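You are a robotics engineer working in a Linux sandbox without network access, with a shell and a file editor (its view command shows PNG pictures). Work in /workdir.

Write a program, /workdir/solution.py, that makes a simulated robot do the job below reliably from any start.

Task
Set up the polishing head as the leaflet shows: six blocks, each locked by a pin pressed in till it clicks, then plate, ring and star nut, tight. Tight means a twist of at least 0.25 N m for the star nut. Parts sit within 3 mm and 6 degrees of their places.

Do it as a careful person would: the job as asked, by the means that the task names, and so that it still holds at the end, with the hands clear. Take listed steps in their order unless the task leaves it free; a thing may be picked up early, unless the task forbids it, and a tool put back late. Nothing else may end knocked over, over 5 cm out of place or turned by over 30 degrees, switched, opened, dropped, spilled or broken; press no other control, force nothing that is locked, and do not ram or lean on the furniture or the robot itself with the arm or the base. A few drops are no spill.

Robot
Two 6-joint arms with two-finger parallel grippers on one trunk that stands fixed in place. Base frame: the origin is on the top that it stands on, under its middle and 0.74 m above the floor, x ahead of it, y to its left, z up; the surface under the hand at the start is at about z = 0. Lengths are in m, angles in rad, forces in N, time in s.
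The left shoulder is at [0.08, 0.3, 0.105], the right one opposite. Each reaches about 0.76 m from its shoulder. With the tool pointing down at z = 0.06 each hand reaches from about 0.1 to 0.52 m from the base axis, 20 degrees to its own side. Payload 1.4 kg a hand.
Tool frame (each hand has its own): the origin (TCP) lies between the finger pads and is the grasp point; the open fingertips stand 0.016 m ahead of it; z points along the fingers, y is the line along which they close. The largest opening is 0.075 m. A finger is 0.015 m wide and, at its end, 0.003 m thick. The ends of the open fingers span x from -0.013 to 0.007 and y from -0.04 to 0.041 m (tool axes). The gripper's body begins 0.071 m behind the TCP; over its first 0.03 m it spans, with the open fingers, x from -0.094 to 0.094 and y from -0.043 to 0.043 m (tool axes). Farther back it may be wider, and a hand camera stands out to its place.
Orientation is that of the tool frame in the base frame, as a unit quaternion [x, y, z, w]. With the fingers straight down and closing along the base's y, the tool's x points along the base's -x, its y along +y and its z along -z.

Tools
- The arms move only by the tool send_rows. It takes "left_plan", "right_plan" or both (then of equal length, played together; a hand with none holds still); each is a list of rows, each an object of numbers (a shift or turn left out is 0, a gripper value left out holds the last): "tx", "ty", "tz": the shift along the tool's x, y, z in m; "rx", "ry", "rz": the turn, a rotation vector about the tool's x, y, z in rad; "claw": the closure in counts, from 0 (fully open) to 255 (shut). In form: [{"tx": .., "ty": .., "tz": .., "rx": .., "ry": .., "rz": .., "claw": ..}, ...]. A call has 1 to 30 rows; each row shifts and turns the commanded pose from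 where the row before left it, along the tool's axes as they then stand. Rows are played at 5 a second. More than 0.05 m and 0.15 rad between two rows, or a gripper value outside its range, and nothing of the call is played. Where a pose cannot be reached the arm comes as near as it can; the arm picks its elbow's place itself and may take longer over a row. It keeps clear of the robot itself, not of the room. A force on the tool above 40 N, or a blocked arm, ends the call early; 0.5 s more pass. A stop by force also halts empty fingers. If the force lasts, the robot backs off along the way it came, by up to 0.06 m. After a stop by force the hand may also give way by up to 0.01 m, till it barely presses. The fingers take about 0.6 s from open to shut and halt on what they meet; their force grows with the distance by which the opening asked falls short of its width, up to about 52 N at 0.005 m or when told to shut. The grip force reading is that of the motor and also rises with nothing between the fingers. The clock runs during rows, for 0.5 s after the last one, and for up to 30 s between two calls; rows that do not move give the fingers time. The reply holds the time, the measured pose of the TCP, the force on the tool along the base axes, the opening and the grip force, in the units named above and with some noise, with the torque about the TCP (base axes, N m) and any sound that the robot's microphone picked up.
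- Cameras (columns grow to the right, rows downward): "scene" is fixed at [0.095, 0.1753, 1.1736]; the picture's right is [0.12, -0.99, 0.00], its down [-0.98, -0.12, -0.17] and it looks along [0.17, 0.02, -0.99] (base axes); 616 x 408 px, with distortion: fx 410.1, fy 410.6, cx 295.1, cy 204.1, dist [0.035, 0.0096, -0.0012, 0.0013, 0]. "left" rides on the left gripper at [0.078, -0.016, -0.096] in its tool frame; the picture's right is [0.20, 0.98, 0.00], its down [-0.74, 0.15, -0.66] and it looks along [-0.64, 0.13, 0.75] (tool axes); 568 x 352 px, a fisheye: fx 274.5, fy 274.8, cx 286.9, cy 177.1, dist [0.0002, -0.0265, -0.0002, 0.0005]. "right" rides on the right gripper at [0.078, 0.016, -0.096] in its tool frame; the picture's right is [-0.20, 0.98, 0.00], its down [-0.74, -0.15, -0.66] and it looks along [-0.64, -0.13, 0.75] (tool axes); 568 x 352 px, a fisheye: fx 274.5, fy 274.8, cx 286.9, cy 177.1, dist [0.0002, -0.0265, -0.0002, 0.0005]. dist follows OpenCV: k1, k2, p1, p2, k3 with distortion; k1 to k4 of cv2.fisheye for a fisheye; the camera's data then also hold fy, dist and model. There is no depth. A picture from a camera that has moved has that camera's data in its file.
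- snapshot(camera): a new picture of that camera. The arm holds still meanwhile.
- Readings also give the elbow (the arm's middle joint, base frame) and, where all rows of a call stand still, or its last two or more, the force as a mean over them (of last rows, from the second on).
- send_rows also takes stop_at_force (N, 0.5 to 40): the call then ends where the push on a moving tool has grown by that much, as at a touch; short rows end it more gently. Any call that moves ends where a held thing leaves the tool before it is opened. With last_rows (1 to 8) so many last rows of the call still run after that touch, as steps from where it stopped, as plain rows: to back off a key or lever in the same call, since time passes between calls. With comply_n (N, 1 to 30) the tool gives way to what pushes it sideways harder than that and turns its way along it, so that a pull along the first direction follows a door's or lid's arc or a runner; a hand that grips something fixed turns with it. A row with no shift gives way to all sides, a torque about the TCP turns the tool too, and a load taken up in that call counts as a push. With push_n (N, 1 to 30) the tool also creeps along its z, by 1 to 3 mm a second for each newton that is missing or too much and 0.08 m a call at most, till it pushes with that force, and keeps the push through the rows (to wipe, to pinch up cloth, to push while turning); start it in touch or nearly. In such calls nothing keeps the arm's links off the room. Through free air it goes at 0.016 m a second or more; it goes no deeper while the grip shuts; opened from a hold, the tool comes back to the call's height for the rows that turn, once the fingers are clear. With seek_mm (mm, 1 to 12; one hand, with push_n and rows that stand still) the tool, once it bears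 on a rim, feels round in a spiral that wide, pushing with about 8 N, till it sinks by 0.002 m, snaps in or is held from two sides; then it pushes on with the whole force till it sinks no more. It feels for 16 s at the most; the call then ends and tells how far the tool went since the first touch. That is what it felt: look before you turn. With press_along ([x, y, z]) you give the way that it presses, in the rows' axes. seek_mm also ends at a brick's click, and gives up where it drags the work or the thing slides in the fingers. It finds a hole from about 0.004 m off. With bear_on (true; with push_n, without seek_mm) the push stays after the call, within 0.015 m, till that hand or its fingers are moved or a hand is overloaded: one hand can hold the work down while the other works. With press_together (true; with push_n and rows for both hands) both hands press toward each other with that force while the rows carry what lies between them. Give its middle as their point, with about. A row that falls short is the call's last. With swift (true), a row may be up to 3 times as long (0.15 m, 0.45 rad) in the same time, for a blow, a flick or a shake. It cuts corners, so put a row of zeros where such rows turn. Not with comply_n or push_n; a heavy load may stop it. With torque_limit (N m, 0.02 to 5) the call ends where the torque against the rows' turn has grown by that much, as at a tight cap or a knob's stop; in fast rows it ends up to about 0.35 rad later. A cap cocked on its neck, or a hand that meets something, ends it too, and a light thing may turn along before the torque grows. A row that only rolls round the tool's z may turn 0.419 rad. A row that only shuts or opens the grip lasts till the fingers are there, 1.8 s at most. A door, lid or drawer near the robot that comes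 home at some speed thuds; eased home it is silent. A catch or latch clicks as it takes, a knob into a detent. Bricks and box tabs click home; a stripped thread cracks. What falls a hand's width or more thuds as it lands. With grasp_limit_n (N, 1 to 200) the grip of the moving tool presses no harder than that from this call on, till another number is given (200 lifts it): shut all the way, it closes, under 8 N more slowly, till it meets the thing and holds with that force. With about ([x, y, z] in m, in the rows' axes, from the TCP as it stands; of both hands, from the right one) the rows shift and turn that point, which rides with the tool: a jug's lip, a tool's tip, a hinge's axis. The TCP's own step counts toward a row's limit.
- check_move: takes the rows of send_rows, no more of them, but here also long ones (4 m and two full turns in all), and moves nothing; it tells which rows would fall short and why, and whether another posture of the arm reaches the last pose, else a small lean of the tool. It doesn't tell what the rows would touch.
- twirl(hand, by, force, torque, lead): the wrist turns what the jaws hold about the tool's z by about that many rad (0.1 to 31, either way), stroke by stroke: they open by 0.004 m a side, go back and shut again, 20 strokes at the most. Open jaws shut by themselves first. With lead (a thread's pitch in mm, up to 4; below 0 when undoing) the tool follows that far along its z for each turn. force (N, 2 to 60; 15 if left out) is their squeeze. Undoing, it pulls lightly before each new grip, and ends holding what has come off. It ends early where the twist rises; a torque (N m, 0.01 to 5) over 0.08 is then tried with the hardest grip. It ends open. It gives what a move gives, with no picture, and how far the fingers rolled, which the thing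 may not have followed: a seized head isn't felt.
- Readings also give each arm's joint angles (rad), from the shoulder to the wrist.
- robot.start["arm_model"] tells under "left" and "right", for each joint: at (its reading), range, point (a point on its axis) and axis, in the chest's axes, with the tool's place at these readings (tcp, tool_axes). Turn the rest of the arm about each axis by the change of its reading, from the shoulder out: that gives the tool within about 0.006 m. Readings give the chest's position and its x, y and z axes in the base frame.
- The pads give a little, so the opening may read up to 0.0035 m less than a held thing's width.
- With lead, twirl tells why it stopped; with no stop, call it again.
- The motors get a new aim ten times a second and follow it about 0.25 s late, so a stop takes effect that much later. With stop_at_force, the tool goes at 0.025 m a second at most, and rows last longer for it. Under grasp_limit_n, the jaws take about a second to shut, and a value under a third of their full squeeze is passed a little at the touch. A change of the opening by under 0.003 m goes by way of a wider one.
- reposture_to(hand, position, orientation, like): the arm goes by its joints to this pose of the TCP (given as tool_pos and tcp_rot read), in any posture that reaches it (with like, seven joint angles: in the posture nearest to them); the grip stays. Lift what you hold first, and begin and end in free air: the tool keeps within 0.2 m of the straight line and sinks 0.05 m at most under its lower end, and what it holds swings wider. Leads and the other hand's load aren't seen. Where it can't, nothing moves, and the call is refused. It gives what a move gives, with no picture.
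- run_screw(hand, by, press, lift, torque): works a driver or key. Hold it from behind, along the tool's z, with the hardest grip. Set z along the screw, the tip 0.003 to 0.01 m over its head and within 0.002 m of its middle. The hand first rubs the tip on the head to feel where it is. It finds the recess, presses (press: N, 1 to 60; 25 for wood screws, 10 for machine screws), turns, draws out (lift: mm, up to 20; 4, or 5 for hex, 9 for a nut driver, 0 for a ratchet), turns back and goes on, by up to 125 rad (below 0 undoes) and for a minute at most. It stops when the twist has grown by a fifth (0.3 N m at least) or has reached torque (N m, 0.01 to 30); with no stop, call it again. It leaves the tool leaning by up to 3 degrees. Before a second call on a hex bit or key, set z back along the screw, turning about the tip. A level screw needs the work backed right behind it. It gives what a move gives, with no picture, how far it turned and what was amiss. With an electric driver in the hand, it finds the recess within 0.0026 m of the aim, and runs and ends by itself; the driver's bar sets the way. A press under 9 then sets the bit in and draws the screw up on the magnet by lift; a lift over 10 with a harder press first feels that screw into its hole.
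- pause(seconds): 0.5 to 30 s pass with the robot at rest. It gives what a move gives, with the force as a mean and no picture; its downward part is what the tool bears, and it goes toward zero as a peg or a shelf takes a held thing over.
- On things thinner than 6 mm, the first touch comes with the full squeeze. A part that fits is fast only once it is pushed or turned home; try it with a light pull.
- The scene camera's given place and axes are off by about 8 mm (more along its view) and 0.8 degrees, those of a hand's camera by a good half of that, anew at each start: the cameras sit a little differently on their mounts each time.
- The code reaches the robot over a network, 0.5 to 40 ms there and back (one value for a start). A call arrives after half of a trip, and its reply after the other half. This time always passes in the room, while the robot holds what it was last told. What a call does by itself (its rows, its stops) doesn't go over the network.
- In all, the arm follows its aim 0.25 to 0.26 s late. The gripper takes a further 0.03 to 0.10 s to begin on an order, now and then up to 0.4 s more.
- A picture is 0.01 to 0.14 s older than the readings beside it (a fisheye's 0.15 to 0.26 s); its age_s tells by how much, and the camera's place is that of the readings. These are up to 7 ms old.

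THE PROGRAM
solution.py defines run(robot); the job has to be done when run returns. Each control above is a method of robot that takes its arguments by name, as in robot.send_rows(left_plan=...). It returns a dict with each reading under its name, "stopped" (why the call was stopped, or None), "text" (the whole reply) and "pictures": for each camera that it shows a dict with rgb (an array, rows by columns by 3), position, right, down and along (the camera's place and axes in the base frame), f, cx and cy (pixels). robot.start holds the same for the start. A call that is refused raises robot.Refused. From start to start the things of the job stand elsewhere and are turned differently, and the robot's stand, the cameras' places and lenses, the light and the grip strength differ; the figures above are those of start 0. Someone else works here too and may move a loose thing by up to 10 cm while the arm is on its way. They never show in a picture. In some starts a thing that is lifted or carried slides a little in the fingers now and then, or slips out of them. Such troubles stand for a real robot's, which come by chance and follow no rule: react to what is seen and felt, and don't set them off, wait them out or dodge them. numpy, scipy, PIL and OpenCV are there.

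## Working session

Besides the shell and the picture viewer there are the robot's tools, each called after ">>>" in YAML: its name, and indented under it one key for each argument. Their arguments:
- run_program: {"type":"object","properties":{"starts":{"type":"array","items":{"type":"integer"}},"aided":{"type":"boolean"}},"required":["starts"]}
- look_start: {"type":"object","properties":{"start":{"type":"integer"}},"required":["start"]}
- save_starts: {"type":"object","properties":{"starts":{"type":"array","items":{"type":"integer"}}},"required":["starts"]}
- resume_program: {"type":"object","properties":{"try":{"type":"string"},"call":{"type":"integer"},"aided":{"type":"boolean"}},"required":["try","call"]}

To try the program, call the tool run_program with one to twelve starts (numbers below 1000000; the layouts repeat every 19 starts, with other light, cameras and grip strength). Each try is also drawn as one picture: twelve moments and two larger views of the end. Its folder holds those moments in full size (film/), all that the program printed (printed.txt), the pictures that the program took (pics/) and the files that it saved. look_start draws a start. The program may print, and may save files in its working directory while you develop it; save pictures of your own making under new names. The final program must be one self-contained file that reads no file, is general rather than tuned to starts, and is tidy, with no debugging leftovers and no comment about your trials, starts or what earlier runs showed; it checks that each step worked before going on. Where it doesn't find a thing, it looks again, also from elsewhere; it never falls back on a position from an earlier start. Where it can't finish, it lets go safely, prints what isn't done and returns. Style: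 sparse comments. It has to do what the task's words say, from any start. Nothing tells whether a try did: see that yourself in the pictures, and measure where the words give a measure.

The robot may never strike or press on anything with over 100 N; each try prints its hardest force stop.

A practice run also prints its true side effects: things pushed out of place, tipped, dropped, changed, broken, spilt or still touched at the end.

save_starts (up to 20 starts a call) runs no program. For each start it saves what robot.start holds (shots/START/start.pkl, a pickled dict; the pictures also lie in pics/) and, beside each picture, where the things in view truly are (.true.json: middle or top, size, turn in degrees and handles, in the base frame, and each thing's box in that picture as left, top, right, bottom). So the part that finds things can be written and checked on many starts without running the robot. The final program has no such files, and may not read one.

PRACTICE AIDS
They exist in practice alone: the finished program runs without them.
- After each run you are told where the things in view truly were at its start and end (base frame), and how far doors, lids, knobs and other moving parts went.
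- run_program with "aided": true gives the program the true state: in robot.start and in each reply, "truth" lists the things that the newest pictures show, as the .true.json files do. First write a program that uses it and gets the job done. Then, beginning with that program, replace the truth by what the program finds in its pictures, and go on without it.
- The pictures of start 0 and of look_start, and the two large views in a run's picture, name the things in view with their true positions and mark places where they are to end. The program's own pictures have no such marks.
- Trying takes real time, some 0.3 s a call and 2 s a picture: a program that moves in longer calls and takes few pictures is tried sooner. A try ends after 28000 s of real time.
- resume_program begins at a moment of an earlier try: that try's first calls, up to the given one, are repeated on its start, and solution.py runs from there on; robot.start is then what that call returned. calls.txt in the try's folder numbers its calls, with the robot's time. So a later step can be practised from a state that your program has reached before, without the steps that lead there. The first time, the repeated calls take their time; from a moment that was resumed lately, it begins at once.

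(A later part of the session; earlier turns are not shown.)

```bash
cd /workdir && cat src/f_scene.py src/g_plan.py
```

```text
# ---------------------------------------------------------------- keeping track of the things

ON_TABLE = {'head': spread(10, 1, 0.15, 6), 'block': spread(10, 0.3, 0.2, 12), 'pin': spread(10, 0.3, 0.5, 0),
            'plate': spread(10, 0.3, 0.2, 0), 'ring': spread(10, 0.3, 0.2, 0), 'nut': spread(10, 0.3, 0.2, 15)}
EDGE_BIAS = 0.15


@functools.cache
def bounds(kind):
    points = np.vstack([piece.points for piece in SHAPES[kind]])
    centre = (points.min(0) + points.max(0)) / 2
    return centre, np.linalg.norm(points - centre, axis=1).max()


class Scene:
    def __init__(self, robot):
        self.robot, self.estimate = robot, Estimate()
        self.arms = {hand: Arm(robot, self.estimate, hand) for hand in SIDE}
        self.things, self.head = [], None

    def add(self, kind, T):
        thing = Body(self.estimate, T, ON_TABLE[kind], kind=kind)
        thing.place, thing.done = None, False
        self.things.append(thing)
        if kind == 'head':
            self.head = thing
        return thing

    def in_front(self, camera, thing, Z):
        """Pieces of other things that may hide this one or lie right behind it."""
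        back, pieces = inv(camera.pose), []
        centre, radius = bounds(thing.kind) if thing.kind in SHAPES else (np.zeros(3), 0.0)
        centre = apply(Z, centre)
        for other in self.things if radius else []:
            P = back @ other.pose
            middle, size = bounds(other.kind)
            middle = apply(P, middle)
            angle = np.arccos(np.clip(unit(middle) @ unit(centre), -1, 1))
            if other is not thing and angle < 1.3 * (size / np.linalg.norm(middle) + radius / np.linalg.norm(centre)):
                pieces += placed(other.pieces, P)
        if camera.parent and radius:
            pieces += placed(camera.parent.fingers.pieces, inv(camera.T))
        return pieces

    def fit(self, view, camera, thing, start=None):
        """Fits a thing's outline near where it is expected, or near a start pose in the camera's frame."""
        Z = inv(camera.pose) @ thing.pose
        H = thing.jacobian() - adjoint(inv(Z)) @ camera.jacobian()
        S = H @ self.estimate.P @ H.T + np.diag(spread(0.1, 0.1, 0.05, 0.05) ** 2)
        radius = bounds(thing.kind)[1] if thing.kind in SHAPES else 0.04
        scale = view.f[0] / np.linalg.norm(Z[:3, 3])
        blur = scale * np.sqrt(np.trace(S[:3, :3]) + radius ** 2 * np.trace(S[3:, 3:]) / 2)
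        reach = np.clip(1.5 * blur, 3.5, max(3.5, min(0.55 * radius * scale, 36))) if start is None else 5
        reaches = [int(r + 0.5) for r in np.geomspace(reach, 2, int(np.log(reach / 2) / 0.45) + 2)]
        pieces, others = thing.pieces, self.in_front(camera, thing, Z if start is None else start)
        if thing.kind == 'head' and reach > 13:
            start = fit_pose(view, pieces[:2], Z, S, others, [r for r in reaches if r > 9], start).T
            reaches = [12, 8, 5, 3, 2]
        fit = fit_pose(view, pieces, Z, S, others, reaches, start)
        ray = unit(inv(Z)[:3, 3])
        noise = np.diag(spread(0.1, 0.1, 0.1, 0.1) ** 2 * (25 if thing.kind == 'fingers' else 1))
        noise[:3, :3] += (EDGE_BIAS / scale) ** 2 * (np.eye(3) + np.outer(ray, ray) * (view.f[0] / scale / radius) ** 2)
        soften = np.linalg.inv(np.eye(6) + fit.info @ noise)
        fit.update = H, soften @ fit.info, soften @ (fit.info + np.linalg.inv(S)) @ untwist(inv(Z) @ fit.T)
        fit.moved = np.linalg.norm(rotvec(Z[:3, :3].T @ fit.T[:3, :3])) > 2 * DEG and thing.kind == 'head'
        fit.good = fit.count >= 14 and fit.share > (0.45 if thing.kind == 'head' else 0.6) and fit.strain < 6
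        return fit

    def measure(self, view, camera, thing, start=None):
        fit = self.fit(view, camera, thing, start)
        if fit.good and fit.moved:
            self.estimate.update(*fit.update, certain=False)
            fit = self.fit(view, camera, thing)
        if fit.good:
            self.estimate.update(*fit.update)
        return fit

    def picture(self, name):
        return View(self.robot.snapshot(camera=name)['pictures'][name])

    def look(self, arm, view=None):
        """Takes a picture with the hand's camera and refits all that it shows; returns each thing's fit."""
        view = view or self.picture(arm.hand)
        if arm.width > 0.05 and not arm.held and np.trace(self.estimate.P[arm.camera.span, arm.camera.span][:3, :3]) > MM ** 2:
            self.measure(view, arm.camera, arm.fingers)
        self.head.loosen(spread(0.1, 0, 0, 0.05))
        if arm.held:
            arm.held.loosen(spread(0.3, 0.3, 0.5, 0.5))
        back, fits = inv(arm.camera.pose), {}
        for thing in sorted(self.things, key=lambda t: (t is not self.head, np.linalg.norm(apply(back, t.pose[:3, 3])))):
            centre, radius = bounds(thing.kind)
            centre = apply(back @ thing.pose, centre)
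            if np.linalg.norm(centre) < min(0.6, 22 * radius) and unit(centre)[2] > 0.55 - radius / np.linalg.norm(centre):
                fits[thing] = self.measure(view, arm.camera, thing)
        return fits

    def clearance(self, points, skip=(), far=0.03):
        """Least distance from these points to the things, up to `far`."""
        least = far
        for thing in self.things:
            if thing in skip:
                continue
            centre, radius = bounds(thing.kind)
            T = thing.pose
            X = points[np.linalg.norm(points - apply(T, centre), axis=1) < radius + least]
            if not len(X):
                continue
            X = apply(inv(T), X)
            for piece in thing.pieces:
                near = X[(X[:, 2] < piece.points[:, 2].max() + least) & (np.linalg.norm(X - piece.centre, axis=1) < piece.radius + least)]
                if len(near) and not piece.hole:
                    least = min(least, piece.gap(near).min())
        return least
# ---------------------------------------------------------------- grips and ways

PAD = np.array([1.0, 0.0, 9.0]) * MM
TOE = np.array([-38.0, 0.0, 0.0]) * MM
TRAVEL_HEIGHT = 0.112
TURNS = {'block': [0.0], 'nut': np.arange(6) * 60 * DEG}
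ANY_TURN = np.arange(36) * 10 * DEG
RELAY_COST = 8.0


def places(kind):
    """Where the things of a kind belong, in the head's frame."""
    if kind in ('block', 'pin'):
        seat = shift(SLOT_RADIUS) if kind == 'block' else shift(SOCKET_RADIUS, 0, SOCKET_TOP - PEG_LENGTH)
        return [upright([0, 0, 0], k * 60 * DEG) @ seat for k in range(6)]
    return [shift(0, 0, {'plate': 10.2, 'ring': 26.2, 'nut': 37.0}[kind] * MM)]


def toe_down(out, height, angle):
    """A block's pose in its slot, drawn outward and standing on the edge of its narrow end (mm, mm, degrees)."""
    return shift(out * MM, 0, height * MM) @ frame(ry(-angle * DEG), TOE) @ shift(*-TOE)


@functools.cache
def grips(kind):
    """Tool poses in a thing's frame, each with the width that it grips."""
    heights, holds, tilts = {
        'block': ([38], [(0, 40), (90, 55.4), (180, 40), (270, 55.4)], (-25, -12, 0, 10, 20, 30)),
        'pin': ([24, 29], [(0, 17.8)], (-12, 0, 8, 15, 22, 30)),
        'plate': ([12.5], [(0, 31.6)], (0, 8, 15, 22, 30)),
        'ring': ([10], [(0, 40)], (-12, 0, 8, 15, 22, 30)),
        'nut': ([10.5], [(0, 37.8)], (-12, 0, 8, 15, 22, 30)),
    }[kind]
    return [SimpleNamespace(T=tool([0, 0, height * MM], yaw * DEG, tilt * DEG) @ shift(*-PAD), width=width * MM,
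                            cost=((tilt - 8) / 25) ** 2 + 0.3 * heights.index(height))
            for height in heights for yaw, width in holds for tilt in tilts]


@functools.cache
def load_points(kind):
    points = []
    for piece in SHAPES[kind]:
        corners = piece.points[::1 if len(piece.points) < 10 else 3]
        pairs = itertools.combinations(corners, 2) if len(corners) == 8 else []
        points += [corners] + [np.linspace(a, b, 8) for a, b in pairs]
    return np.vstack(points)


def body_gap(arm, q):
    """Room between the hand and the robot's own base and pole, both as read and as it truly stands."""
    T, base = fk(q, arm.hand), arm_base(arm.hand)[:2]
    if min(np.linalg.norm(T[:2, 3] - base), np.linalg.norm(T[:2, 3])) > 0.27:
        return 0.1
    gaps = []
    for pose, slack in ((T, 0.0), (fk(arm.true_joints(q), arm.hand), 0.012)):
        X = apply(pose, hand_points(arm.hand, OPEN)[::2])
        gaps += [slack + (np.linalg.norm(X[:, :2] - base, axis=1) - 0.078 + np.maximum(X[:, 2] - 0.15, 0)).min(),
                 slack + (np.linalg.norm(X[:, :2], axis=1) - np.where(X[:, 2] < 0.07, 0.08, 0.055)).min()]
    return min(gaps)


def strain(arm, T):
    """How awkward the arm's posture is for a tool pose; infinite where it cannot take it."""
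    q = arm.joints_for(T)
    if q is None:
        return np.inf
    room = np.minimum(q - LOW, HIGH - q)
    room[2] = min(room[2], (q[2] - ELBOW_BEND - 12 * DEG) / 2)
    if room.min() < 2.5 * DEG or body_gap(arm, q) < 0:
        return np.inf
    return 3 * np.exp(-room / (6 * DEG)).sum() + 0.15 * q[5] ** 2 + q[4] ** 2


def ladder(arm, T, height, upright_for=0.02):
    """Poses rising from T. Higher up the tool leans as far as it must to stay in reach."""
    poses, lean = [T], 0.0
    outward = T[:3, 3] - arm_base(arm.hand)
    axis = unit(np.cross(outward, UP))
    for rise in np.linspace(0, height, int(height / 0.012) + 2)[1:]:
        for change in sorted(np.arange(-9, 9.1, 1.5) * DEG, key=abs) if rise > upright_for else [0.0]:
            pose = frame(rot((lean + change) * axis) @ T[:3, :3], T[:3, 3] + rise * UP)
            if strain(arm, pose) < np.inf:
                poses.append(pose)
                lean += change
                break
        else:
            return None
    return poses


class Planner:
    def __init__(self, scene):
        self.scene, self.barred = scene, []

    def way_up(self, arm, thing, T, hold, width, loaded):
        way = ladder(arm, T, max(0.03, TRAVEL_HEIGHT - (T @ inv(hold))[2, 3]))
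        moving = hand_points(arm.hand, width)
        if loaded:
            moving = np.vstack([moving, apply(inv(hold), load_points(thing.kind))])
        if way and all(self.scene.clearance(apply(P, moving), [thing, self.scene.head], 0.004) > 0.5 * MM for P in way[1:]):
            return way

    def stance(self, arm, thing, at, hold, width, entry=None, near=None):
        """The best tool pose for a thing at a pose, held as `hold` says, with the ways in and out."""
        if np.linalg.norm(at[:2, 3] - arm_base(arm.hand)[:2]) > 0.66:
            return None
        width, options, best = round(min(width, OPEN), 3), [], None
        for turn in TURNS.get(thing.kind, ANY_TURN) if entry is None or thing.kind == 'block' else ANY_TURN:
            pose = at @ upright([0, 0, 0], turn)
            T = pose @ hold
            cost = strain(arm, T)
            if entry is not None and cost < np.inf:
                cost = max(cost, *(strain(arm, pose @ step @ hold) for step in entry))
            if near is not None:
                cost += 3 * np.linalg.norm(rotvec(near[:3, :3].T @ T[:3, :3]))
            if not any(arm is other and np.linalg.norm(untwist(inv(T) @ P) / spread(15, 15, 6, 12)) < 1 for other, P in self.barred):
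                options.append((cost, pose))
        for cost, pose in sorted(options, key=lambda option: option[0]):
            limit = best.cost if best else np.inf
            if cost >= limit:
                break
            T = pose @ hold
            X = apply(T, hand_points(arm.hand, width))
            gap = self.scene.clearance(X, [thing], 0.012)
            cost += 4 * np.exp(-gap / (3 * MM))
            if gap < 0.5 * MM or X[:, 2].min() < MM or cost >= limit:
                continue
            way_out = self.way_up(arm, thing, T, hold, width, entry is None)
            way_in = way_out if entry is None else way_out and self.way_up(arm, thing, pose @ entry[0] @ hold, hold, width, True)
            if way_in:
                best = SimpleNamespace(cost=cost, T=T, pose=pose, way_in=way_in, way_out=way_out, gap=gap, width=width)
        return best

    def taking(self, arm, thing, grip, at=None, near=None):
        options = []
        for play, extra in ((0.026, 0.0), (0.012, 1.0)):
            found = self.stance(arm, thing, thing.pose if at is None else at, grip.T, grip.width + play, near=near)
            if found:
                found.cost += extra
                options.append(found)
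                if found.gap > 5 * MM:
                    break
        return min(options, key=lambda found: found.cost, default=None)

    def fitting(self, arm, thing, place, hold, width):
        entry = {'block': [toe_down(22, 13, 14), toe_down(0, 2, 12)], 'pin': [shift(0, 0, PEG_LENGTH + 3 * MM)]}
        entry = entry.get(thing.kind, [shift(0, 0, STUD_TOP + 3 * MM - place[2, 3])])
        return self.stance(arm, thing, self.scene.head.pose @ place, hold, width + 0.007, entry)

    def next_move(self, kind):
        """The thing to move next, its arm and grip, and its goal: a place on the head or a spot on the way there."""
        things = [thing for thing in self.scene.things if thing.kind == kind and thing.place is None]
        taken = [thing.place for thing in self.scene.things if thing.kind == kind]
        free = [k for k in range(len(places(kind))) if k not in taken]
        if not things:
            return None
        hands = list(itertools.product(self.scene.arms.values(), grips(kind)))

        def costs(stances):
            return np.array([found.cost + grip.cost / 2 if found else np.inf for found, (_, grip) in zip(stances, hands)])

        take = np.array([costs([self.taking(arm, thing, grip) for arm, grip in hands]) for thing in things])
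        fit = np.array([costs([self.fitting(arm, things[0], places(kind)[k], grip.T, grip.width) for arm, grip in hands]) for k in free])
        direct = take[:, None] + fit[None]
        relayed = take.min(1)[:, None] + fit.min(1)[None] + RELAY_COST
        total = np.minimum(direct.min(2), relayed)
        pairs = [pair for pair in zip(*linear_sum_assignment(np.minimum(total, 3 * RELAY_COST + 20))) if total[pair] < np.inf]
        pairs.sort(key=lambda pair: (relayed[pair] < direct[pair].min(), -fit[pair[1]].min()))
        for i, j in pairs:
            if relayed[i, j] < direct[i, j].min():
                move = self.relay(things[i], [hands[k] for k in np.argsort(take[i])[:4] if take[i, k] < take[i].min() + 2],
                                  [hands[k] for k in np.argsort(fit[j])[:4] if fit[j, k] < fit[j].min() + 2])
                if move:
                    return move
            if direct[i, j].min() < np.inf:
                arm, grip = hands[direct[i, j].argmin()]
                return SimpleNamespace(thing=things[i], arm=arm, grip=grip, place=free[j], spot=None)

    def free_spots(self, thing):
        others = [other for other in self.scene.things if other is not thing]
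        radius = np.linalg.norm(load_points(thing.kind)[:, :2], axis=1).max()
        disc = turned([(0, 6), (radius / MM / 2, 6), (radius / MM, 6), (radius / MM, 25)], 12)
        for x, y in itertools.product(np.arange(0.1, 0.5, 0.02), np.arange(-0.5, 0.6, 0.02)):
            room = min(np.hypot(x, y) - 0.09, np.hypot(x - 0.06, abs(y) - 0.3) - 0.13, np.hypot(*self.scene.head.pose[:2, 3] - [x, y]) - DISC_RADIUS) - radius
            if room > 0.012:
                room = min(room, self.scene.clearance(disc + [x, y, 0], [thing], 0.035))
                if room > 0.012 and others:
                    yield np.array([x, y, 0.0]), 3 * np.exp(-(room - 0.012) / 0.008)

    def relay(self, thing, givers, takers):
        """A spot on the table where one of the first grips can leave the thing for one of the second."""
        def rough(hands, at):
            def turns(arm):
                outward = at[:3, 3] - arm_base(arm.hand)
                return [0.0] if thing.kind == 'block' else np.arctan2(outward[1], outward[0]) + np.array([0, -1.4, 1.4])
            return min(strain(arm, at @ upright([0, 0, 0], turn) @ grip.T) for arm, grip in hands for turn in turns(arm))

        spots = []
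        for p, cost in self.free_spots(thing):
            reach = [min(np.linalg.norm(p[:2] - arm_base(arm.hand)[:2]) for arm, _ in hands) for hands in (givers, takers)]
            if max(reach) < 0.58:
                spots.append((cost + sum(((r - 0.33) / 0.12) ** 2 for r in reach) + np.linalg.norm(p - thing.pose[:3, 3]), cost, p))
        options = []
        for _, cost, p in sorted(spots, key=lambda spot: spot[0])[:25 if thing.kind == 'block' else 80]:
            for yaw in np.arange(12) * 30 * DEG if thing.kind == 'block' else [0.0]:
                at = upright(p, yaw)
                options.append((cost + rough(givers, at) + rough(takers, at), cost, at))
        best = None
        for estimate, cost, at in sorted(options, key=lambda option: option[0])[:12]:
            if estimate >= (best.cost if best else np.inf):
                break
            give, take = ([(found.cost, arm, grip) for arm, grip in hands for found in [self.taking(arm, thing, grip, at)] if found]
                          for hands in (givers, takers))
            if give and take:
                first, arm, grip = min(give, key=lambda option: option[0])
                cost += first + min(option[0] for option in take)
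                if cost < (best.cost if best else np.inf):
                    best = SimpleNamespace(thing=thing, arm=arm, grip=grip, place=None, spot=at, cost=cost)
        return best

    def route(self, arm, start, goal):
        """A joint path that keeps the hand and its load clear of everything."""
        moving = hand_points(arm.hand, round(arm.width, 3))
        if arm.held:
            moving = np.vstack([moving, apply(arm.held.T, load_points(arm.held.kind))])
        middle = (start + goal) / 2
        detours = [[]] + [[np.r_[middle[0], lift, elbow, np.pi - lift - elbow - 0.3, middle[4:]]] for lift, elbow in ((0.15, 1.5), (0.0, 1.35))]
        for detour in detours:
            corners, path = [start] + detour + [goal], []
            for a, b in zip(corners, corners[1:]):
                n = int(np.max(abs(b - a) / [0.07, 0.07, 0.08, 0.09, 0.09, 0.11])) + 2
                path += [a + (b - a) * (1 - np.cos(angle)) / 2 for angle in np.linspace(0, np.pi, n + 1)[1:]]
            gaps = []
            for q in [start] + path:
                X = apply(fk(arm.true_joints(q), arm.hand), moving)
                gaps.append(min(self.scene.clearance(X, [arm.held], 0.015), X[:, 2].min(), body_gap(arm, q) + 0.012))
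            if min(gaps) >= min(0.012, gaps[0], gaps[-1]):
                return path
        raise Trouble(f'no clear way for the {arm.hand} arm')
```

```bash
cd /workdir && cat dev/harness.py dev/x1.py dev/x4.py dev/lib.py dev/plansim.py dev/mont.py
```

```text
# ================================================================ development harness (not part of the final program)
import pickle, os, io, sys, traceback
np.set_printoptions(precision=2, suppress=True, linewidth=170)
class Logged:
    def __init__(s, robot, n=0):
        s._r = robot; s.start = robot.start; s.Refused = robot.Refused; s.n = n; s.log = [('start', {}, robot.start)]; s.t = robot.start.get('t', 0); s.truth = robot.start.get('truth'); s.wait = 0
    def __getattr__(s, name):
        def f(**kw):
            s.n += 1; t0 = time.time()
            try: r = getattr(s._r, name)(**kw)
            except s.Refused as e:
                s.log.append((name, kw, {'refused': str(e)})); print('REFUSED', name, e); raise
            s.wait += time.time() - t0
            q = dict(r); q['pictures'] = {c: {**p, 'rgb': cv2.imencode('.png', np.asarray(p['rgb']))[1]} for c, p in (r.get('pictures') or {}).items()}
            s.log.append((name, kw, q)); s.t = r.get('t', s.t)
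            if r.get('truth'): s.truth = r['truth']
            extra = [l for l in r['text'].split('\n') if not l.startswith(('left_', 'right_', 'chest', 't:', 'left joints allow', 'right joints allow', 'every row', 'truth'))]
            if extra and name not in ('snapshot', 'check_move'): print(f'  [{s.n}] {name}:', ' | '.join(extra)[:400])
            return r
        return f
class P_(pickle.Pickler):
    def persistent_id(s, o):
        if isinstance(o, Logged): return 'robot'
        if isinstance(o, type) and globals().get(o.__name__) is o and o.__name__ not in ('SimpleNamespace', 'Rotation', 'ConvexHull'): return 'c:' + o.__name__
def checkpoint(robot, state, tag=''):
    with open(f'state_{robot.n}.pkl', 'wb') as f: P_(f).dump(state)
    print(f'CHECKPOINT {robot.n} {tag} t={robot.t}')
def restore(robot, path):
    class U(pickle.Unpickler):
        def persistent_load(s, k): return robot if k == 'robot' else globals()[k[2:]]
    return U(open(path, 'rb')).load()
NAMES = {'polishing head': 'head', 'abrasive block': 'block', 'lock pin': 'pin', 'clamp plate': 'plate', 'water ring': 'ring', 'star nut': 'nut'}
def true_things(truth):
    return [(NAMES[t['name']], upright([*t['centre'][:2], t['foot_top_z'][0] + (DISC_TOP if t['name'] == 'polishing head' else 0)], t['yaw'] * DEG), t) for t in truth if t['name'] in NAMES]
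def vec(x): return np.r_[x[:3] / MM, x[3:] / DEG].round(1)
def sketch(view, fits, name):
    s = 2; im = cv2.resize((255 * (view.rgb[..., ::-1] / 255) ** .8).astype(np.uint8), None, fx=s, fy=s, interpolation=cv2.INTER_CUBIC)
    for f in fits:
        if not hasattr(f, 'samples'): continue
        good = np.zeros(len(f.found), bool); good[np.flatnonzero(f.found)[abs(f.r) < .9]] = True
        for u, g in zip(view.project(apply(f.T, f.samples.X)), good): cv2.circle(im, tuple(((u + .5) * s - .5).round().astype(int).tolist()), 1, ((0, 255, 0) if f.good else (0, 255, 255)) if g else (255, 0, 255), -1)
    cv2.imwrite(name, im, [cv2.IMWRITE_JPEG_QUALITY, 88])
_look = Scene.look
def look_(self, arm, view=None, *a, **k):
    view = view or self.picture(arm.hand); t0 = time.process_time()
    fits = _look(self, arm, view, *a, **k); sketch(view, fits.values(), f'fit_{self.robot.n:04d}.jpg')
    print(f'  [{self.robot.n}] look {arm.hand} {time.process_time() - t0:.1f}s', ' '.join(f"{t.kind[:2]}{self.things.index(t)}:{f.share:.2f}/{f.strain:.0f}{'' if f.good else '!'}" for t, f in fits.items() if f.seen > 10))
    return fits
Scene.look = look_
def run(robot):
    robot = Logged(robot, RESUME[1] if RESUME else 0); t0 = time.time()
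    try: main(robot)
    except Exception: print(traceback.format_exc())
    finally:
        pickle.dump(robot.log, open('log.pkl', 'wb')); print(f'END calls {robot.n} sim {robot.t} real {time.time() - t0:.0f} waiting {robot.wait:.0f}')
def travel(sc, pl, arm, way):
    up = ladder(arm, arm.pose, max(0.001, TRAVEL_HEIGHT + (0.047 if arm.held else 0.016) - arm.pose[2, 3]))
    if up and len(up) > 2: arm.play(arm.led([arm.joints_for(P) for P in up[1:]]))
    path = pl.route(arm, arm.joints_for(way[-1]))
    path += [path[-1]] + [arm.joints_for(P) for P in way[-2::-1]]
    c = arm.led(path); print('  check', arm.robot.check_move(**{arm.hand + '_plan': arm.rows(c)[:30]})['text'][:100])
    arm.play(c + c[-1:]); print('  travel miss', vec(arm.miss(way[0])), 'q', arm.q / DEG, 'lag', (arm.command - arm.q) / DEG)
def main(robot):
    sc = Scene(robot); pl = Planner(sc); L = sc.arms['left']; R = sc.arms['right']
    for kind, T, t in true_things(robot.truth): sc.add(kind, T)
    for a in (L, R): a.resume()
    H = sc.head.pose[:3, 3]
    for a in (R, L):
        d = H - arm_base(a.hand); y0 = np.arctan2(d[1], d[0]); r = min(np.linalg.norm(d[:2]) - .02, .38)
        for dy, z, tilt in ((0, .2, .2), (.7, .15, .2), (-.7, .15, .1)):
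            T = tool([*(arm_base(a.hand)[:2] + r * unit(d[:2])), z], y0 + dy, tilt)
            travel(sc, pl, a, [T]); sc.look(a); print(a.errors[:6] / DEG, a.errors[6:10] * 100)
        if a is R: travel(sc, pl, a, [tool([.2, -.52, .2], -1., .2)])
    print('head', vec(untwist(sc.head.pose)))
    # self-collision boundary
    out = []
    for z in (0.03, 0.13):
        for tilt in (-30, -15, 0, 15, 30):
            for roll in (-110, -75, -40, 0, 40, 75, 110):
                A = tool([.06 + .3, .3, z], roll * DEG, tilt * DEG); qa = ik(A, 'left')
                if qa is None or (qa < LOW).any() or (qa > HIGH).any(): continue
                P = [fk(q, 'left') for q in np.linspace(L.command, qa, 4)] + [shift(-.28) @ A]
                rows = [dict(zip(('tx', 'ty', 'tz', 'rx', 'ry', 'rz'), untwist(inv(a) @ b).tolist())) for a, b in zip(P, P[1:])]
                out.append(('base', z, tilt, roll, robot.check_move(left_plan=rows)['text']))
    for z in (0.03, 0.13):
        for yaw in (-170, -135, -90, -45, 0):
            for ang in (0, 45):
                p = .2 * np.array([np.cos(ang * DEG), np.sin(ang * DEG), 0]) if ang == 0 else np.array([.06, .1, 0]) * 1.0
                A = tool([.2, -.02 if ang == 0 else .08, z], yaw * DEG, .2); qa = ik(A, 'left')
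                P = [fk(q, 'left') for q in np.linspace(L.command, qa, 4)] + [shift(-.25) @ A]
                rows = [dict(zip(('tx', 'ty', 'tz', 'rx', 'ry', 'rz'), untwist(inv(a) @ b).tolist())) for a, b in zip(P, P[1:])]
                out.append(('pole', z, yaw, ang, robot.check_move(left_plan=rows)['text']))
    pickle.dump(out, open('bounds.pkl', 'wb'))
    checkpoint(robot, sc)
    blocks = [t for t in sc.things if t.kind == 'block']
    best = None
    for k in range(6):
        at = sc.head.pose @ upright([0, 0, 0], k * np.pi / 3) @ shift(SLOT_RADIUS)
        for g in grips('block'):
            b = pl.stance(L, blocks[0], at, g.T, g.width + .008, True)
            for t in blocks if b else []:
                a = pl.stance(L, t, t.pose, g.T, OPEN, True)
                if a and (best is None or a.cost + b.cost + g.cost < best[0]): best = (a.cost + b.cost + g.cost, t, k, g, a)
    c, t, k, g, a = best; print('plan', c, t.pose[:3, 3], k, g)
    travel(sc, pl, L, a.way[5:]); sc.look(L)
    a = pl.stance(L, t, t.pose, g.T, OPEN, True); tol = spread(1, 1.5, 1.5, 1.5)
    L.glide(a.way[3]); print('miss', vec(L.miss(a.way[3]))); L.settle(a.way[3], tol, PAD); print('miss', vec(L.miss(a.way[3])))
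    L.glide(a.T); print('miss', vec(L.miss(a.T))); sc.look(L); T = t.pose @ g.T; print('miss', vec(L.miss(T)))
    for i in range(3): L.settle(T, tol, PAD, 1); print('miss', vec(L.miss(T)))
    L.claw(0); print('width', L.width, vec(L.miss(T)), L.force)
    t.attach(L); t.loosen(spread(1, .5, 2, 2)); L.held = t; T0 = t.T
    L.play(L.led([L.joints_for(P) for P in a.way[1:]] + [L.joints_for(a.way[-1])])); sc.look(L); print('in hand', vec(untwist(inv(T0) @ t.T)), vec(untwist(g.T @ t.T)), L.width)
    slot = upright([0, 0, 0], k * np.pi / 3) @ shift(SLOT_RADIUS)
    b = pl.stance(L, t, sc.head.pose @ slot, inv(t.T), g.width + .008, True)
    travel(sc, pl, L, b.way[3:]); T0 = t.T; sc.look(L); print('in hand', vec(untwist(inv(T0) @ t.T)), 'rel', vec(untwist(inv(sc.head.pose @ slot) @ t.pose)))
    checkpoint(robot, (sc, t, slot))
    for h in (16, 14):
        T = sc.head.pose @ slot @ shift(0, 0, h * MM) @ inv(t.T); L.glide(T); print('rel', vec(untwist(inv(sc.head.pose @ slot) @ t.pose)))
        for i in range(5): L.settle(T, spread(.3, 1, .7, .5), t.T[:3, 3], 1); print('rel', vec(untwist(inv(sc.head.pose @ slot) @ t.pose)), (L.command - L.q) / DEG)
        sc.look(L); print('seen', vec(untwist(inv(sc.head.pose @ slot) @ t.pose)))
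    checkpoint(robot, (sc, t, slot))
def main(robot):
    sc, t, slot = restore(robot, RESUME[0]); L = t.parent; L.bearing = np.zeros(6)
    toe = np.array([-38 * MM, 0, 0])
    def rel(tag=''): print(tag, robot.t, 'toe', vec(untwist(inv(sc.head.pose @ slot @ shift(*toe)) @ t.pose @ shift(*toe))), 'lag', (L.command - L.q) / DEG, 'F', L.force)
    def at(s, h, th, y=0): return sc.head.pose @ slot @ shift(s * MM, y * MM, h * MM) @ frame(ry(-th * DEG), toe) @ shift(*-toe) @ inv(t.T)
    p = apply(t.T, toe); out = (sc.head.pose @ slot)[:3, 0]
    for y in (0, 1.2, -1.2):
        L.glide(at(12, 25, 6)); L.glide(at(12, 13, 12, y)); rel('hover'); sc.look(L); rel('seen')
        L.settle(at(12, 12, 12, y), np.array([.7, .7, 1.5, 17, 17, 17]) * MM, p); rel('settled')
        L.glide(at(12, 2.5, 12, y), .004); rel('down')
        L.glide(at(0, 2.5, 12, y), .004, L.bear(-1.0 * out, p)); rel('in')
        L.glide(at(-.7, .5, 6, y), .003, L.bear(-1.0 * out, p)); rel('half')
        L.glide(at(-.7, 0, 0, y), .003, L.bear(-.5 * out, p) + L.bear(-3 * UP, t.T[:3, 3])); rel('flat')
        sc.look(L); rel('seen')
        L.glide(L.pose, .003, L.bear(-8 * UP, t.T[:3, 3])); rel('press')
        L.glide(shift(0, 0, .02) @ L.pose, .004); rel('up')
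import glob, pickle, os, sys
for _f in sorted(glob.glob('/workdir/src/[a-z]_*.py')): exec(compile(open(_f).read(), _f, 'exec'))
from mont import mont
np.set_printoptions(precision=3, suppress=True, linewidth=170)
def reading(r, h): return frame(Rotation.from_quat(r[h + '_tcp_rot']).as_matrix(), r[h + '_tool_pos'])
def load(run):
    L = pickle.load(open(glob.glob(f'/workdir/runs/{run}*/log.pkl')[0], 'rb')); out = []
    for n, k, r in L:
        if 'left_tool_pos' in r: last = r
        if n == 'snapshot':
            v = View(r['pictures'][k['camera']]); v.hand = k['camera']; v.r = last; v.truth = r.get('truth'); out.append(v)
    return out, L[0][2].get('truth')
def draw(v, fits, s=2.0, crop=None, gamma=1.0):
    im = cv2.resize((255 * (v.rgb[..., ::-1] / 255) ** gamma).astype(np.uint8), None, fx=s, fy=s, interpolation=cv2.INTER_CUBIC)
    U = []
    for f in fits:
        if not hasattr(f, 'samples'): continue
        good = np.zeros(len(f.found), bool); good[np.flatnonzero(f.found)[abs(f.r) < .9]] = True
        uv = v.project(apply(f.T, f.samples.X)); U.append(uv)
        for u, g in zip(uv, good): cv2.circle(im, tuple(((u + .5) * s - .5).round().astype(int).tolist()), 1, (0, 255, 0) if g else (255, 0, 255), -1)
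    if crop and U:
        c = (np.vstack(U).mean(0) * s).astype(int); im = cv2.copyMakeBorder(im, crop, crop, crop, crop, 0)[c[1] + crop // 2:c[1] + crop // 2 + crop, c[0] + crop // 2:c[0] + crop // 2 + crop]
    return im
def bundle(make, g, free, obs, rounds=3, reach=(3, 2), verbose=True):
    """obs: list of [view, T, spread, scene, arg]; make(g, arg) -> pieces"""
    for rnd in range(rounds):
        A = np.eye(len(free)) * 1e-2; b = np.zeros(len(free)); cache = {}; R = []
        for o in obs:
            v, T, spread, scene, arg = o[:5]
            if arg not in cache: cache[arg] = (make(g, arg), [make({**g, k: g[k] + 0.01}, arg) for k in free])
            P, Ps = cache[arg]
            if len(o) == 5: o.append(T)
            f = fit_pose(v, P, o[5], spread, scene, reach, start=T); o[1] = f.T; o[6:] = [f]
            if f.count < 15: continue
            idx = [P.index(p) for p in f.samples.shown]
            def pts(Q): return np.vstack([Q[k].points[P[k].last[0]] * P[k].last[2][:, None] + Q[k].points[P[k].last[1]] * (1 - P[k].last[2][:, None]) for k in idx])[f.samples.index][f.found]
            X = pts(P); Y = apply(f.T, X); gain = v.f[0] / np.linalg.norm(Y, axis=1); r = (f.planes * Y).sum(1) * gain; loc = f.planes @ f.T[:3, :3]
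            J = np.c_[loc, np.cross(X, loc)] * gain[:, None]; Jg = np.stack([((pts(Q) - X) * loc).sum(1) * gain / .01 for Q in Ps], 1)
            sc = max(.45, reach[-1] / 3.5); w = .25 / sc ** 2 / (1 + (r / sc) ** 2) ** 1.5; W = np.diag(np.array(spread) ** -2.)
            Hi = np.linalg.inv(J.T @ (J * w[:, None]) + W); B = Jg.T @ (J * w[:, None])
            A += Jg.T @ (Jg * w[:, None]) - B @ Hi @ B.T; b += Jg.T @ (w * r) - B @ Hi @ (J.T @ (w * r) + W @ untwist(inv(o[5]) @ f.T)); R.append(r)
        x = np.clip(-np.linalg.solve(A, b) * 1.3, -1.5, 1.5)
        for k, d in zip(free, x): g[k] += d
    if verbose: print({k: round(float(v), 2) for k, v in g.items()}, 'med', np.median(abs(np.concatenate(R))).round(3), 'sd', np.sqrt(np.diag(np.linalg.inv(A))).round(2), 'share', np.round([o[6].share for o in obs], 2))
    return g
def turned(profile, n=40, at=(0, 0)):
    a = np.arange(n) * 2 * np.pi / n
    return np.vstack([np.c_[at[0] + r * np.cos(a), at[1] + r * np.sin(a), np.full(n, z)] for r, z in profile]) * MM
from lib import *
class Rb: pass
RESUME=None; exec(open('harness.py').read())
LAY=pickle.load(open('lay.pkl','rb'))
rng=np.random.default_rng(int(os.environ.get('SEED',0)))
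for i in map(int,sys.argv[1:]):
    rb=Rb(); rb.start=pickle.load(open(f'../shots/{i}/start.pkl','rb'))
    sc=Scene(rb); pl=Planner(sc)
    for a in sc.arms.values(): a.errors[:6]=rng.normal(size=6)*1.5*DEG
    for kind,T,t in true_things(LAY[i]): sc.add(kind,T)
    t0=time.time(); out=[]
    for kind in ('block','pin','plate','ring','nut'):
        for step in range(14):
            if not any(t.kind==kind and t.place is None for t in sc.things): break
            m=pl.next_move(kind)
            if m is None: out.append(f'**{kind} STUCK**'); break
            tilt=round(np.degrees(lean_of(m.grip.T@frame(DOWN,[0,0,0]))))
            if m.spot is not None: m.thing.put(m.spot,ON_TABLE[kind]); out.append(f'{kind[:2]}{m.arm.hand[0].upper()}{tilt}>relay({m.spot[0,3]:.2f},{m.spot[1,3]:.2f})')
            else:
                f=pl.fitting(m.arm,m.thing,places(kind)[m.place],m.grip.T,m.grip.width)
                m.thing.put(places(kind)[m.place],ON_TABLE[kind],sc.head); m.thing.place=m.place; out.append(f'{kind[:2]}{m.arm.hand[0].upper()}{tilt}:{f.cost:.1f}/{f.gap*1000:.0f}')
    print(i,f'{time.time()-t0:.0f}s',*out,flush=True)
import sys, cv2, numpy as np
def mont(ims, cols, out='/workdir/v/a.png', s=1.0):
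    ims=[cv2.imread(i) if isinstance(i,str) else i for i in ims]
    ims=[cv2.resize(i,None,fx=s,fy=s,interpolation=cv2.INTER_CUBIC if s>1 else cv2.INTER_AREA) for i in ims]
    H=max(i.shape[0] for i in ims); W=max(i.shape[1] for i in ims)
    rows=-(-len(ims)//cols); M=np.zeros((H*rows,W*cols,3),np.uint8)
    for k,i in enumerate(ims): M[k//cols*H:k//cols*H+i.shape[0],k%cols*W:k%cols*W+i.shape[1]]=i
    cv2.imwrite(out,M)
if __name__=='__main__':
    mont(sys.argv[3:],int(sys.argv[1]),s=float(sys.argv[2]))
```

View /workdir/start0/pics/000_scene.png

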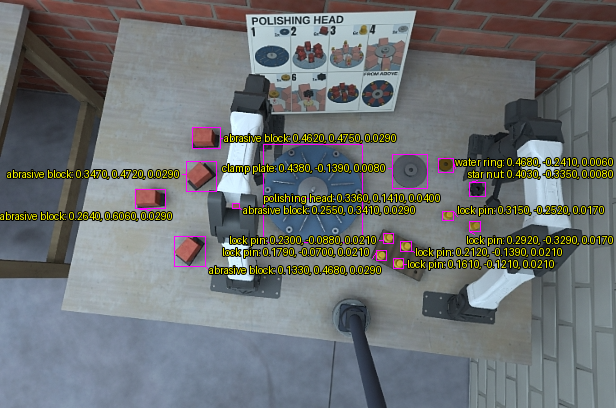

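```bash
cd /workdir && ls runs/012_start0 runs/012_start0/pics runs/012_start0/film && cat runs/012_start0/printed.txt | head -60 && cat runs/012_start0/calls.txt | tail -5
```

```text
runs/012_start0:
calls.txt
film
film.png
fit_0118.jpg
fit_0127.jpg
fit_0132.jpg
fit_0141.jpg
fit_0146.jpg
fit_0155.jpg
log.pkl
pics
printed.txt
solution.py

runs/012_start0/film:
00_0s.png
01_14s.png
02_22s.png
03_35s.png
04_48s.png
05_56s.png
06_67s.png
07_72s.png
08_83s.png
09_96s.png
10_101s.png
11_113s.png

runs/012_start0/pics:
124_left.json
124_left.png
128_left.json
128_left.png
139_left.json
139_left.png
145_left.json
145_left.png
156_left.json
156_left.png
162_left.json
162_left.png
173_left.json
173_left.png
hover 62.6 toe [ 10.   -0.5   9.2  -0.3 -12.3   0.1] lag [ 0.24  0.35 -1.34  1.45 -0.7  -0.64] F [-3.5  1.7 -4. ]
  [118] look left 0.6s he0:0.96/3 bl1:0.97/1 pi9:1.00/0! bl4:1.00/0 pi12:0.88/0 bl5:0.96/1 pi13:0.91/0! bl6:0.98/0 pl7:1.00/1
seen 62.6 toe [  6.5   0.3   8.6  -0.4 -11.5  -0.2] lag [ 0.24  0.35 -1.34  1.45 -0.7  -0.64] F [-3.5  1.7 -4. ]
settled 66.9 toe [ 11.4   0.4  13.2   0.2 -11.8   0.2] lag [ 0.26 -1.41 -1.28  1.15  0.73 -0.09] F [-0.5 -0.6 -4.5]
down 68.2 toe [ 12.6   1.    0.3   0.1 -12.3   0. ] lag [-0.16  0.8   0.77 -0.62  0.56 -0.63] F [ 2.2 -0.2  3.4]
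in 69.8 toe [  0.5   1.7  -0.1   0.  -12.5  -0.1] lag [ 0.48  0.59 -1.22 -0.86  0.57 -0.67] F [-4.5  2.2 -3.1]
half 72.1 toe [-1.5  0.8  0.8  0.4 -6.   0.3] lag [-0.32 -1.36  0.93 -2.4   0.84  0.33] F [ 3.3 -1.5  0.4]
flat 74.5 toe [-0.7  1.1  2.3  0.4  0.3  0.2] lag [-0.28 -0.43  1.53 -2.18  0.91  0.35] F [ 2.7 -2.9  5.4]
  [127] look left 0.5s he0:0.92/1 bl1:0.88/0 bl4:1.00/0 pi12:0.83/0 bl5:0.93/0 pi13:0.82/0! bl6:1.00/0 pl7:0.97/1
seen 74.5 toe [-1.   0.4  1.7  0.3  0.3  0. ] lag [-0.28 -0.43  1.53 -2.18  0.91  0.35] F [ 2.7 -2.9  5.4]
press 75.9 toe [-1.3  0.2  2.   0.3  0.4  0.1] lag [ 0.22  0.64  1.61  0.2  -0.37 -0.5 ] F [ 1.  -3.3  6.3]
up 77.8 toe [ 2.6 -1.2 18.3  0.  -0.6  0.3] lag [-0.31 -1.43 -1.37  0.41  0.3   0.43] F [ 0.7  1.  -5.7]
hover 80.1 toe [ 10.2   0.7   9.2  -0.2 -12.2   0.1] lag [ 0.22  0.39 -1.38  1.45 -0.66 -0.58] F [-4.7  1.7 -4. ]
  [132] look left 0.5s he0:0.95/1 bl1:0.97/0 pi9:0.93/0 bl4:1.00/0 pi12:0.92/0 bl5:0.94/0 pi13:0.83/0! bl6:1.00/0 pl7:1.00/0
seen 80.1 toe [  9.4   0.4   9.9  -0.3 -12.    0.3] lag [ 0.22  0.39 -1.38  1.45 -0.66 -0.58] F [-4.7  1.7 -4. ]
settled 84.3 toe [ 10.5   2.7  13.2   0.3 -12.1  -0.1] lag [ 0.35 -1.39 -0.98  1.31  0.06 -0.23] F [-0.1 -0.7 -4.4]
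down 85.7 toe [ 10.7   2.3   9.5   0.4 -11.1  -0.1] lag [ 0.02 -0.26  1.57 -1.39  0.68  0.53] F [ 4.2 -1.8  4.2]
in 87.2 toe [ 10.9   3.    8.5   0.1 -13.8  -0.9] lag [ 0.54  1.53 -0.54 -5.49  0.81 -0.04] F [-6.7  1.7  3.7]
half 89.9 toe [ 6.7  3.5  9.5  0.7 -6.5 -0.4] lag [-0.22  0.07  1.42 -5.01  1.27  0.73] F [1.1 0.3 6.2]
flat 92.2 toe [ 6.   3.5 11.7  0.9 -0.  -0.1] lag [-0.31  1.06  2.61 -4.99  1.44  0.55] F [ 1.7  0.1 13.6]
  [141] look left 0.5s he0:0.91/1 bl1:0.91/3 pi9:1.00/0 bl4:1.00/0 pi12:0.85/0 bl5:0.97/0 pi13:0.90/0 bl6:1.00/0 pl7:0.97/1
seen 92.2 toe [ 7.   2.4  9.4  0.6 -0.9 -0.1] lag [-0.31  1.06  2.61 -4.99  1.44  0.55] F [ 1.7  0.1 13.6]
press 93.8 toe [ 6.9  1.7  9.3  0.6 -0.7  0.1] lag [ 0.17  1.25  1.86 -0.56 -0.32 -0.54] F [-0.7 -0.3  8.5]
up 95.7 toe [10.4  0.9 25.8  0.4 -1.5  0.2] lag [-0.23 -1.3  -1.47  0.54  0.29  0.44] F [ 0.2  1.1 -5.9]
hover 98.0 toe [  9.1  -3.    9.2  -0.  -12.2   0.2] lag [-0.02  0.29 -1.29  1.37 -0.48 -0.37] F [-4.6  1.7 -5.3]
  [146] look left 0.5s he0:0.96/1 bl1:0.95/2 pi9:0.92/0! bl4:1.00/0 pi12:0.81/0 bl5:0.94/0 pi13:0.75/0! bl6:1.00/0 pl7:1.00/0
seen 98.0 toe [  9.3  -1.9   9.5  -0.  -12.7   0.2] lag [-0.02  0.29 -1.29  1.37 -0.48 -0.37] F [-4.6  1.7 -5.3]
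settled 102.2 toe [ 11.7  -1.3  12.1   0.1 -12.2   0. ] lag [-0.27 -1.21  0.65  0.77 -0.67  0.71] F [ 5.3 -2.2 -1.1]
down 103.5 toe [ 12.9  -1.1   1.3   0.2 -12.1   0.1] lag [-0.31 -0.53  0.65 -0.6   0.6   0.2 ] F [ 2.5 -0.3 -1. ]
in 105.0 toe [  3.4   0.1   0.8   0.2 -13.    0. ] lag [ 0.36  0.67 -1.13 -1.53  0.72 -0.67] F [-5.3  1.6 -2. ]
half 107.6 toe [-1.3  0.8  2.   0.8 -5.9  0.1] lag [-0.34 -1.11  0.95 -2.45  1.2   0.49] F [ 2.3 -1.3  1.7]
flat 109.7 toe [-0.5  0.8  2.1  0.8  0.2  0.1] lag [-0.33 -0.32  1.55 -2.07  1.44  0.39] F [ 2.3 -2.1  5.2]
  [155] look left 0.5s he0:0.94/1 bl1:0.96/1 bl4:1.00/0 pi12:0.83/0 bl5:1.00/0 pi13:0.91/0! bl6:0.98/0 pl7:1.00/1
seen 109.7 toe [-0.6 -0.5  1.2  0.8 -0.3  0.2] lag [-0.33 -0.32  1.55 -2.07  1.44  0.39] F [ 2.3 -2.1  5.2]
press 111.2 toe [-1.  -1.1  1.5  0.6 -0.2  0.3] lag [ 0.23  0.7   1.64  0.38 -0.4  -0.57] F [-0.1 -1.9  5.2]
up 112.9 toe [ 2.  -1.9 17.7  0.5 -1.   0.3] lag [-0.31 -1.53 -1.28  0.53  0.41  0.55] F [ 0.   0.  -6.1]
END calls 157 sim 112.9 real 80 waiting 76
153 107.6 s send_rows
154 109.7 s send_rows
155 109.7 s snapshot
156 111.2 s send_rows
157 112.9 s send_rows
```

```bash
cd /workdir && ls shots/3 shots/3/pics && python3 dev/mont.py 4 0.75 $(for i in 1 2 3 4 5 6 7 8 9 10 11 12 13 14 15 16; do ls shots/$i/pics/*scene.png; done)
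```

```text
shots/3:
pics
start.pkl

shots/3/pics:
000_left.json
000_left.png
000_left.true.json
000_right.json
000_right.png
000_right.true.json
000_scene.json
000_scene.png
000_scene.true.json
```

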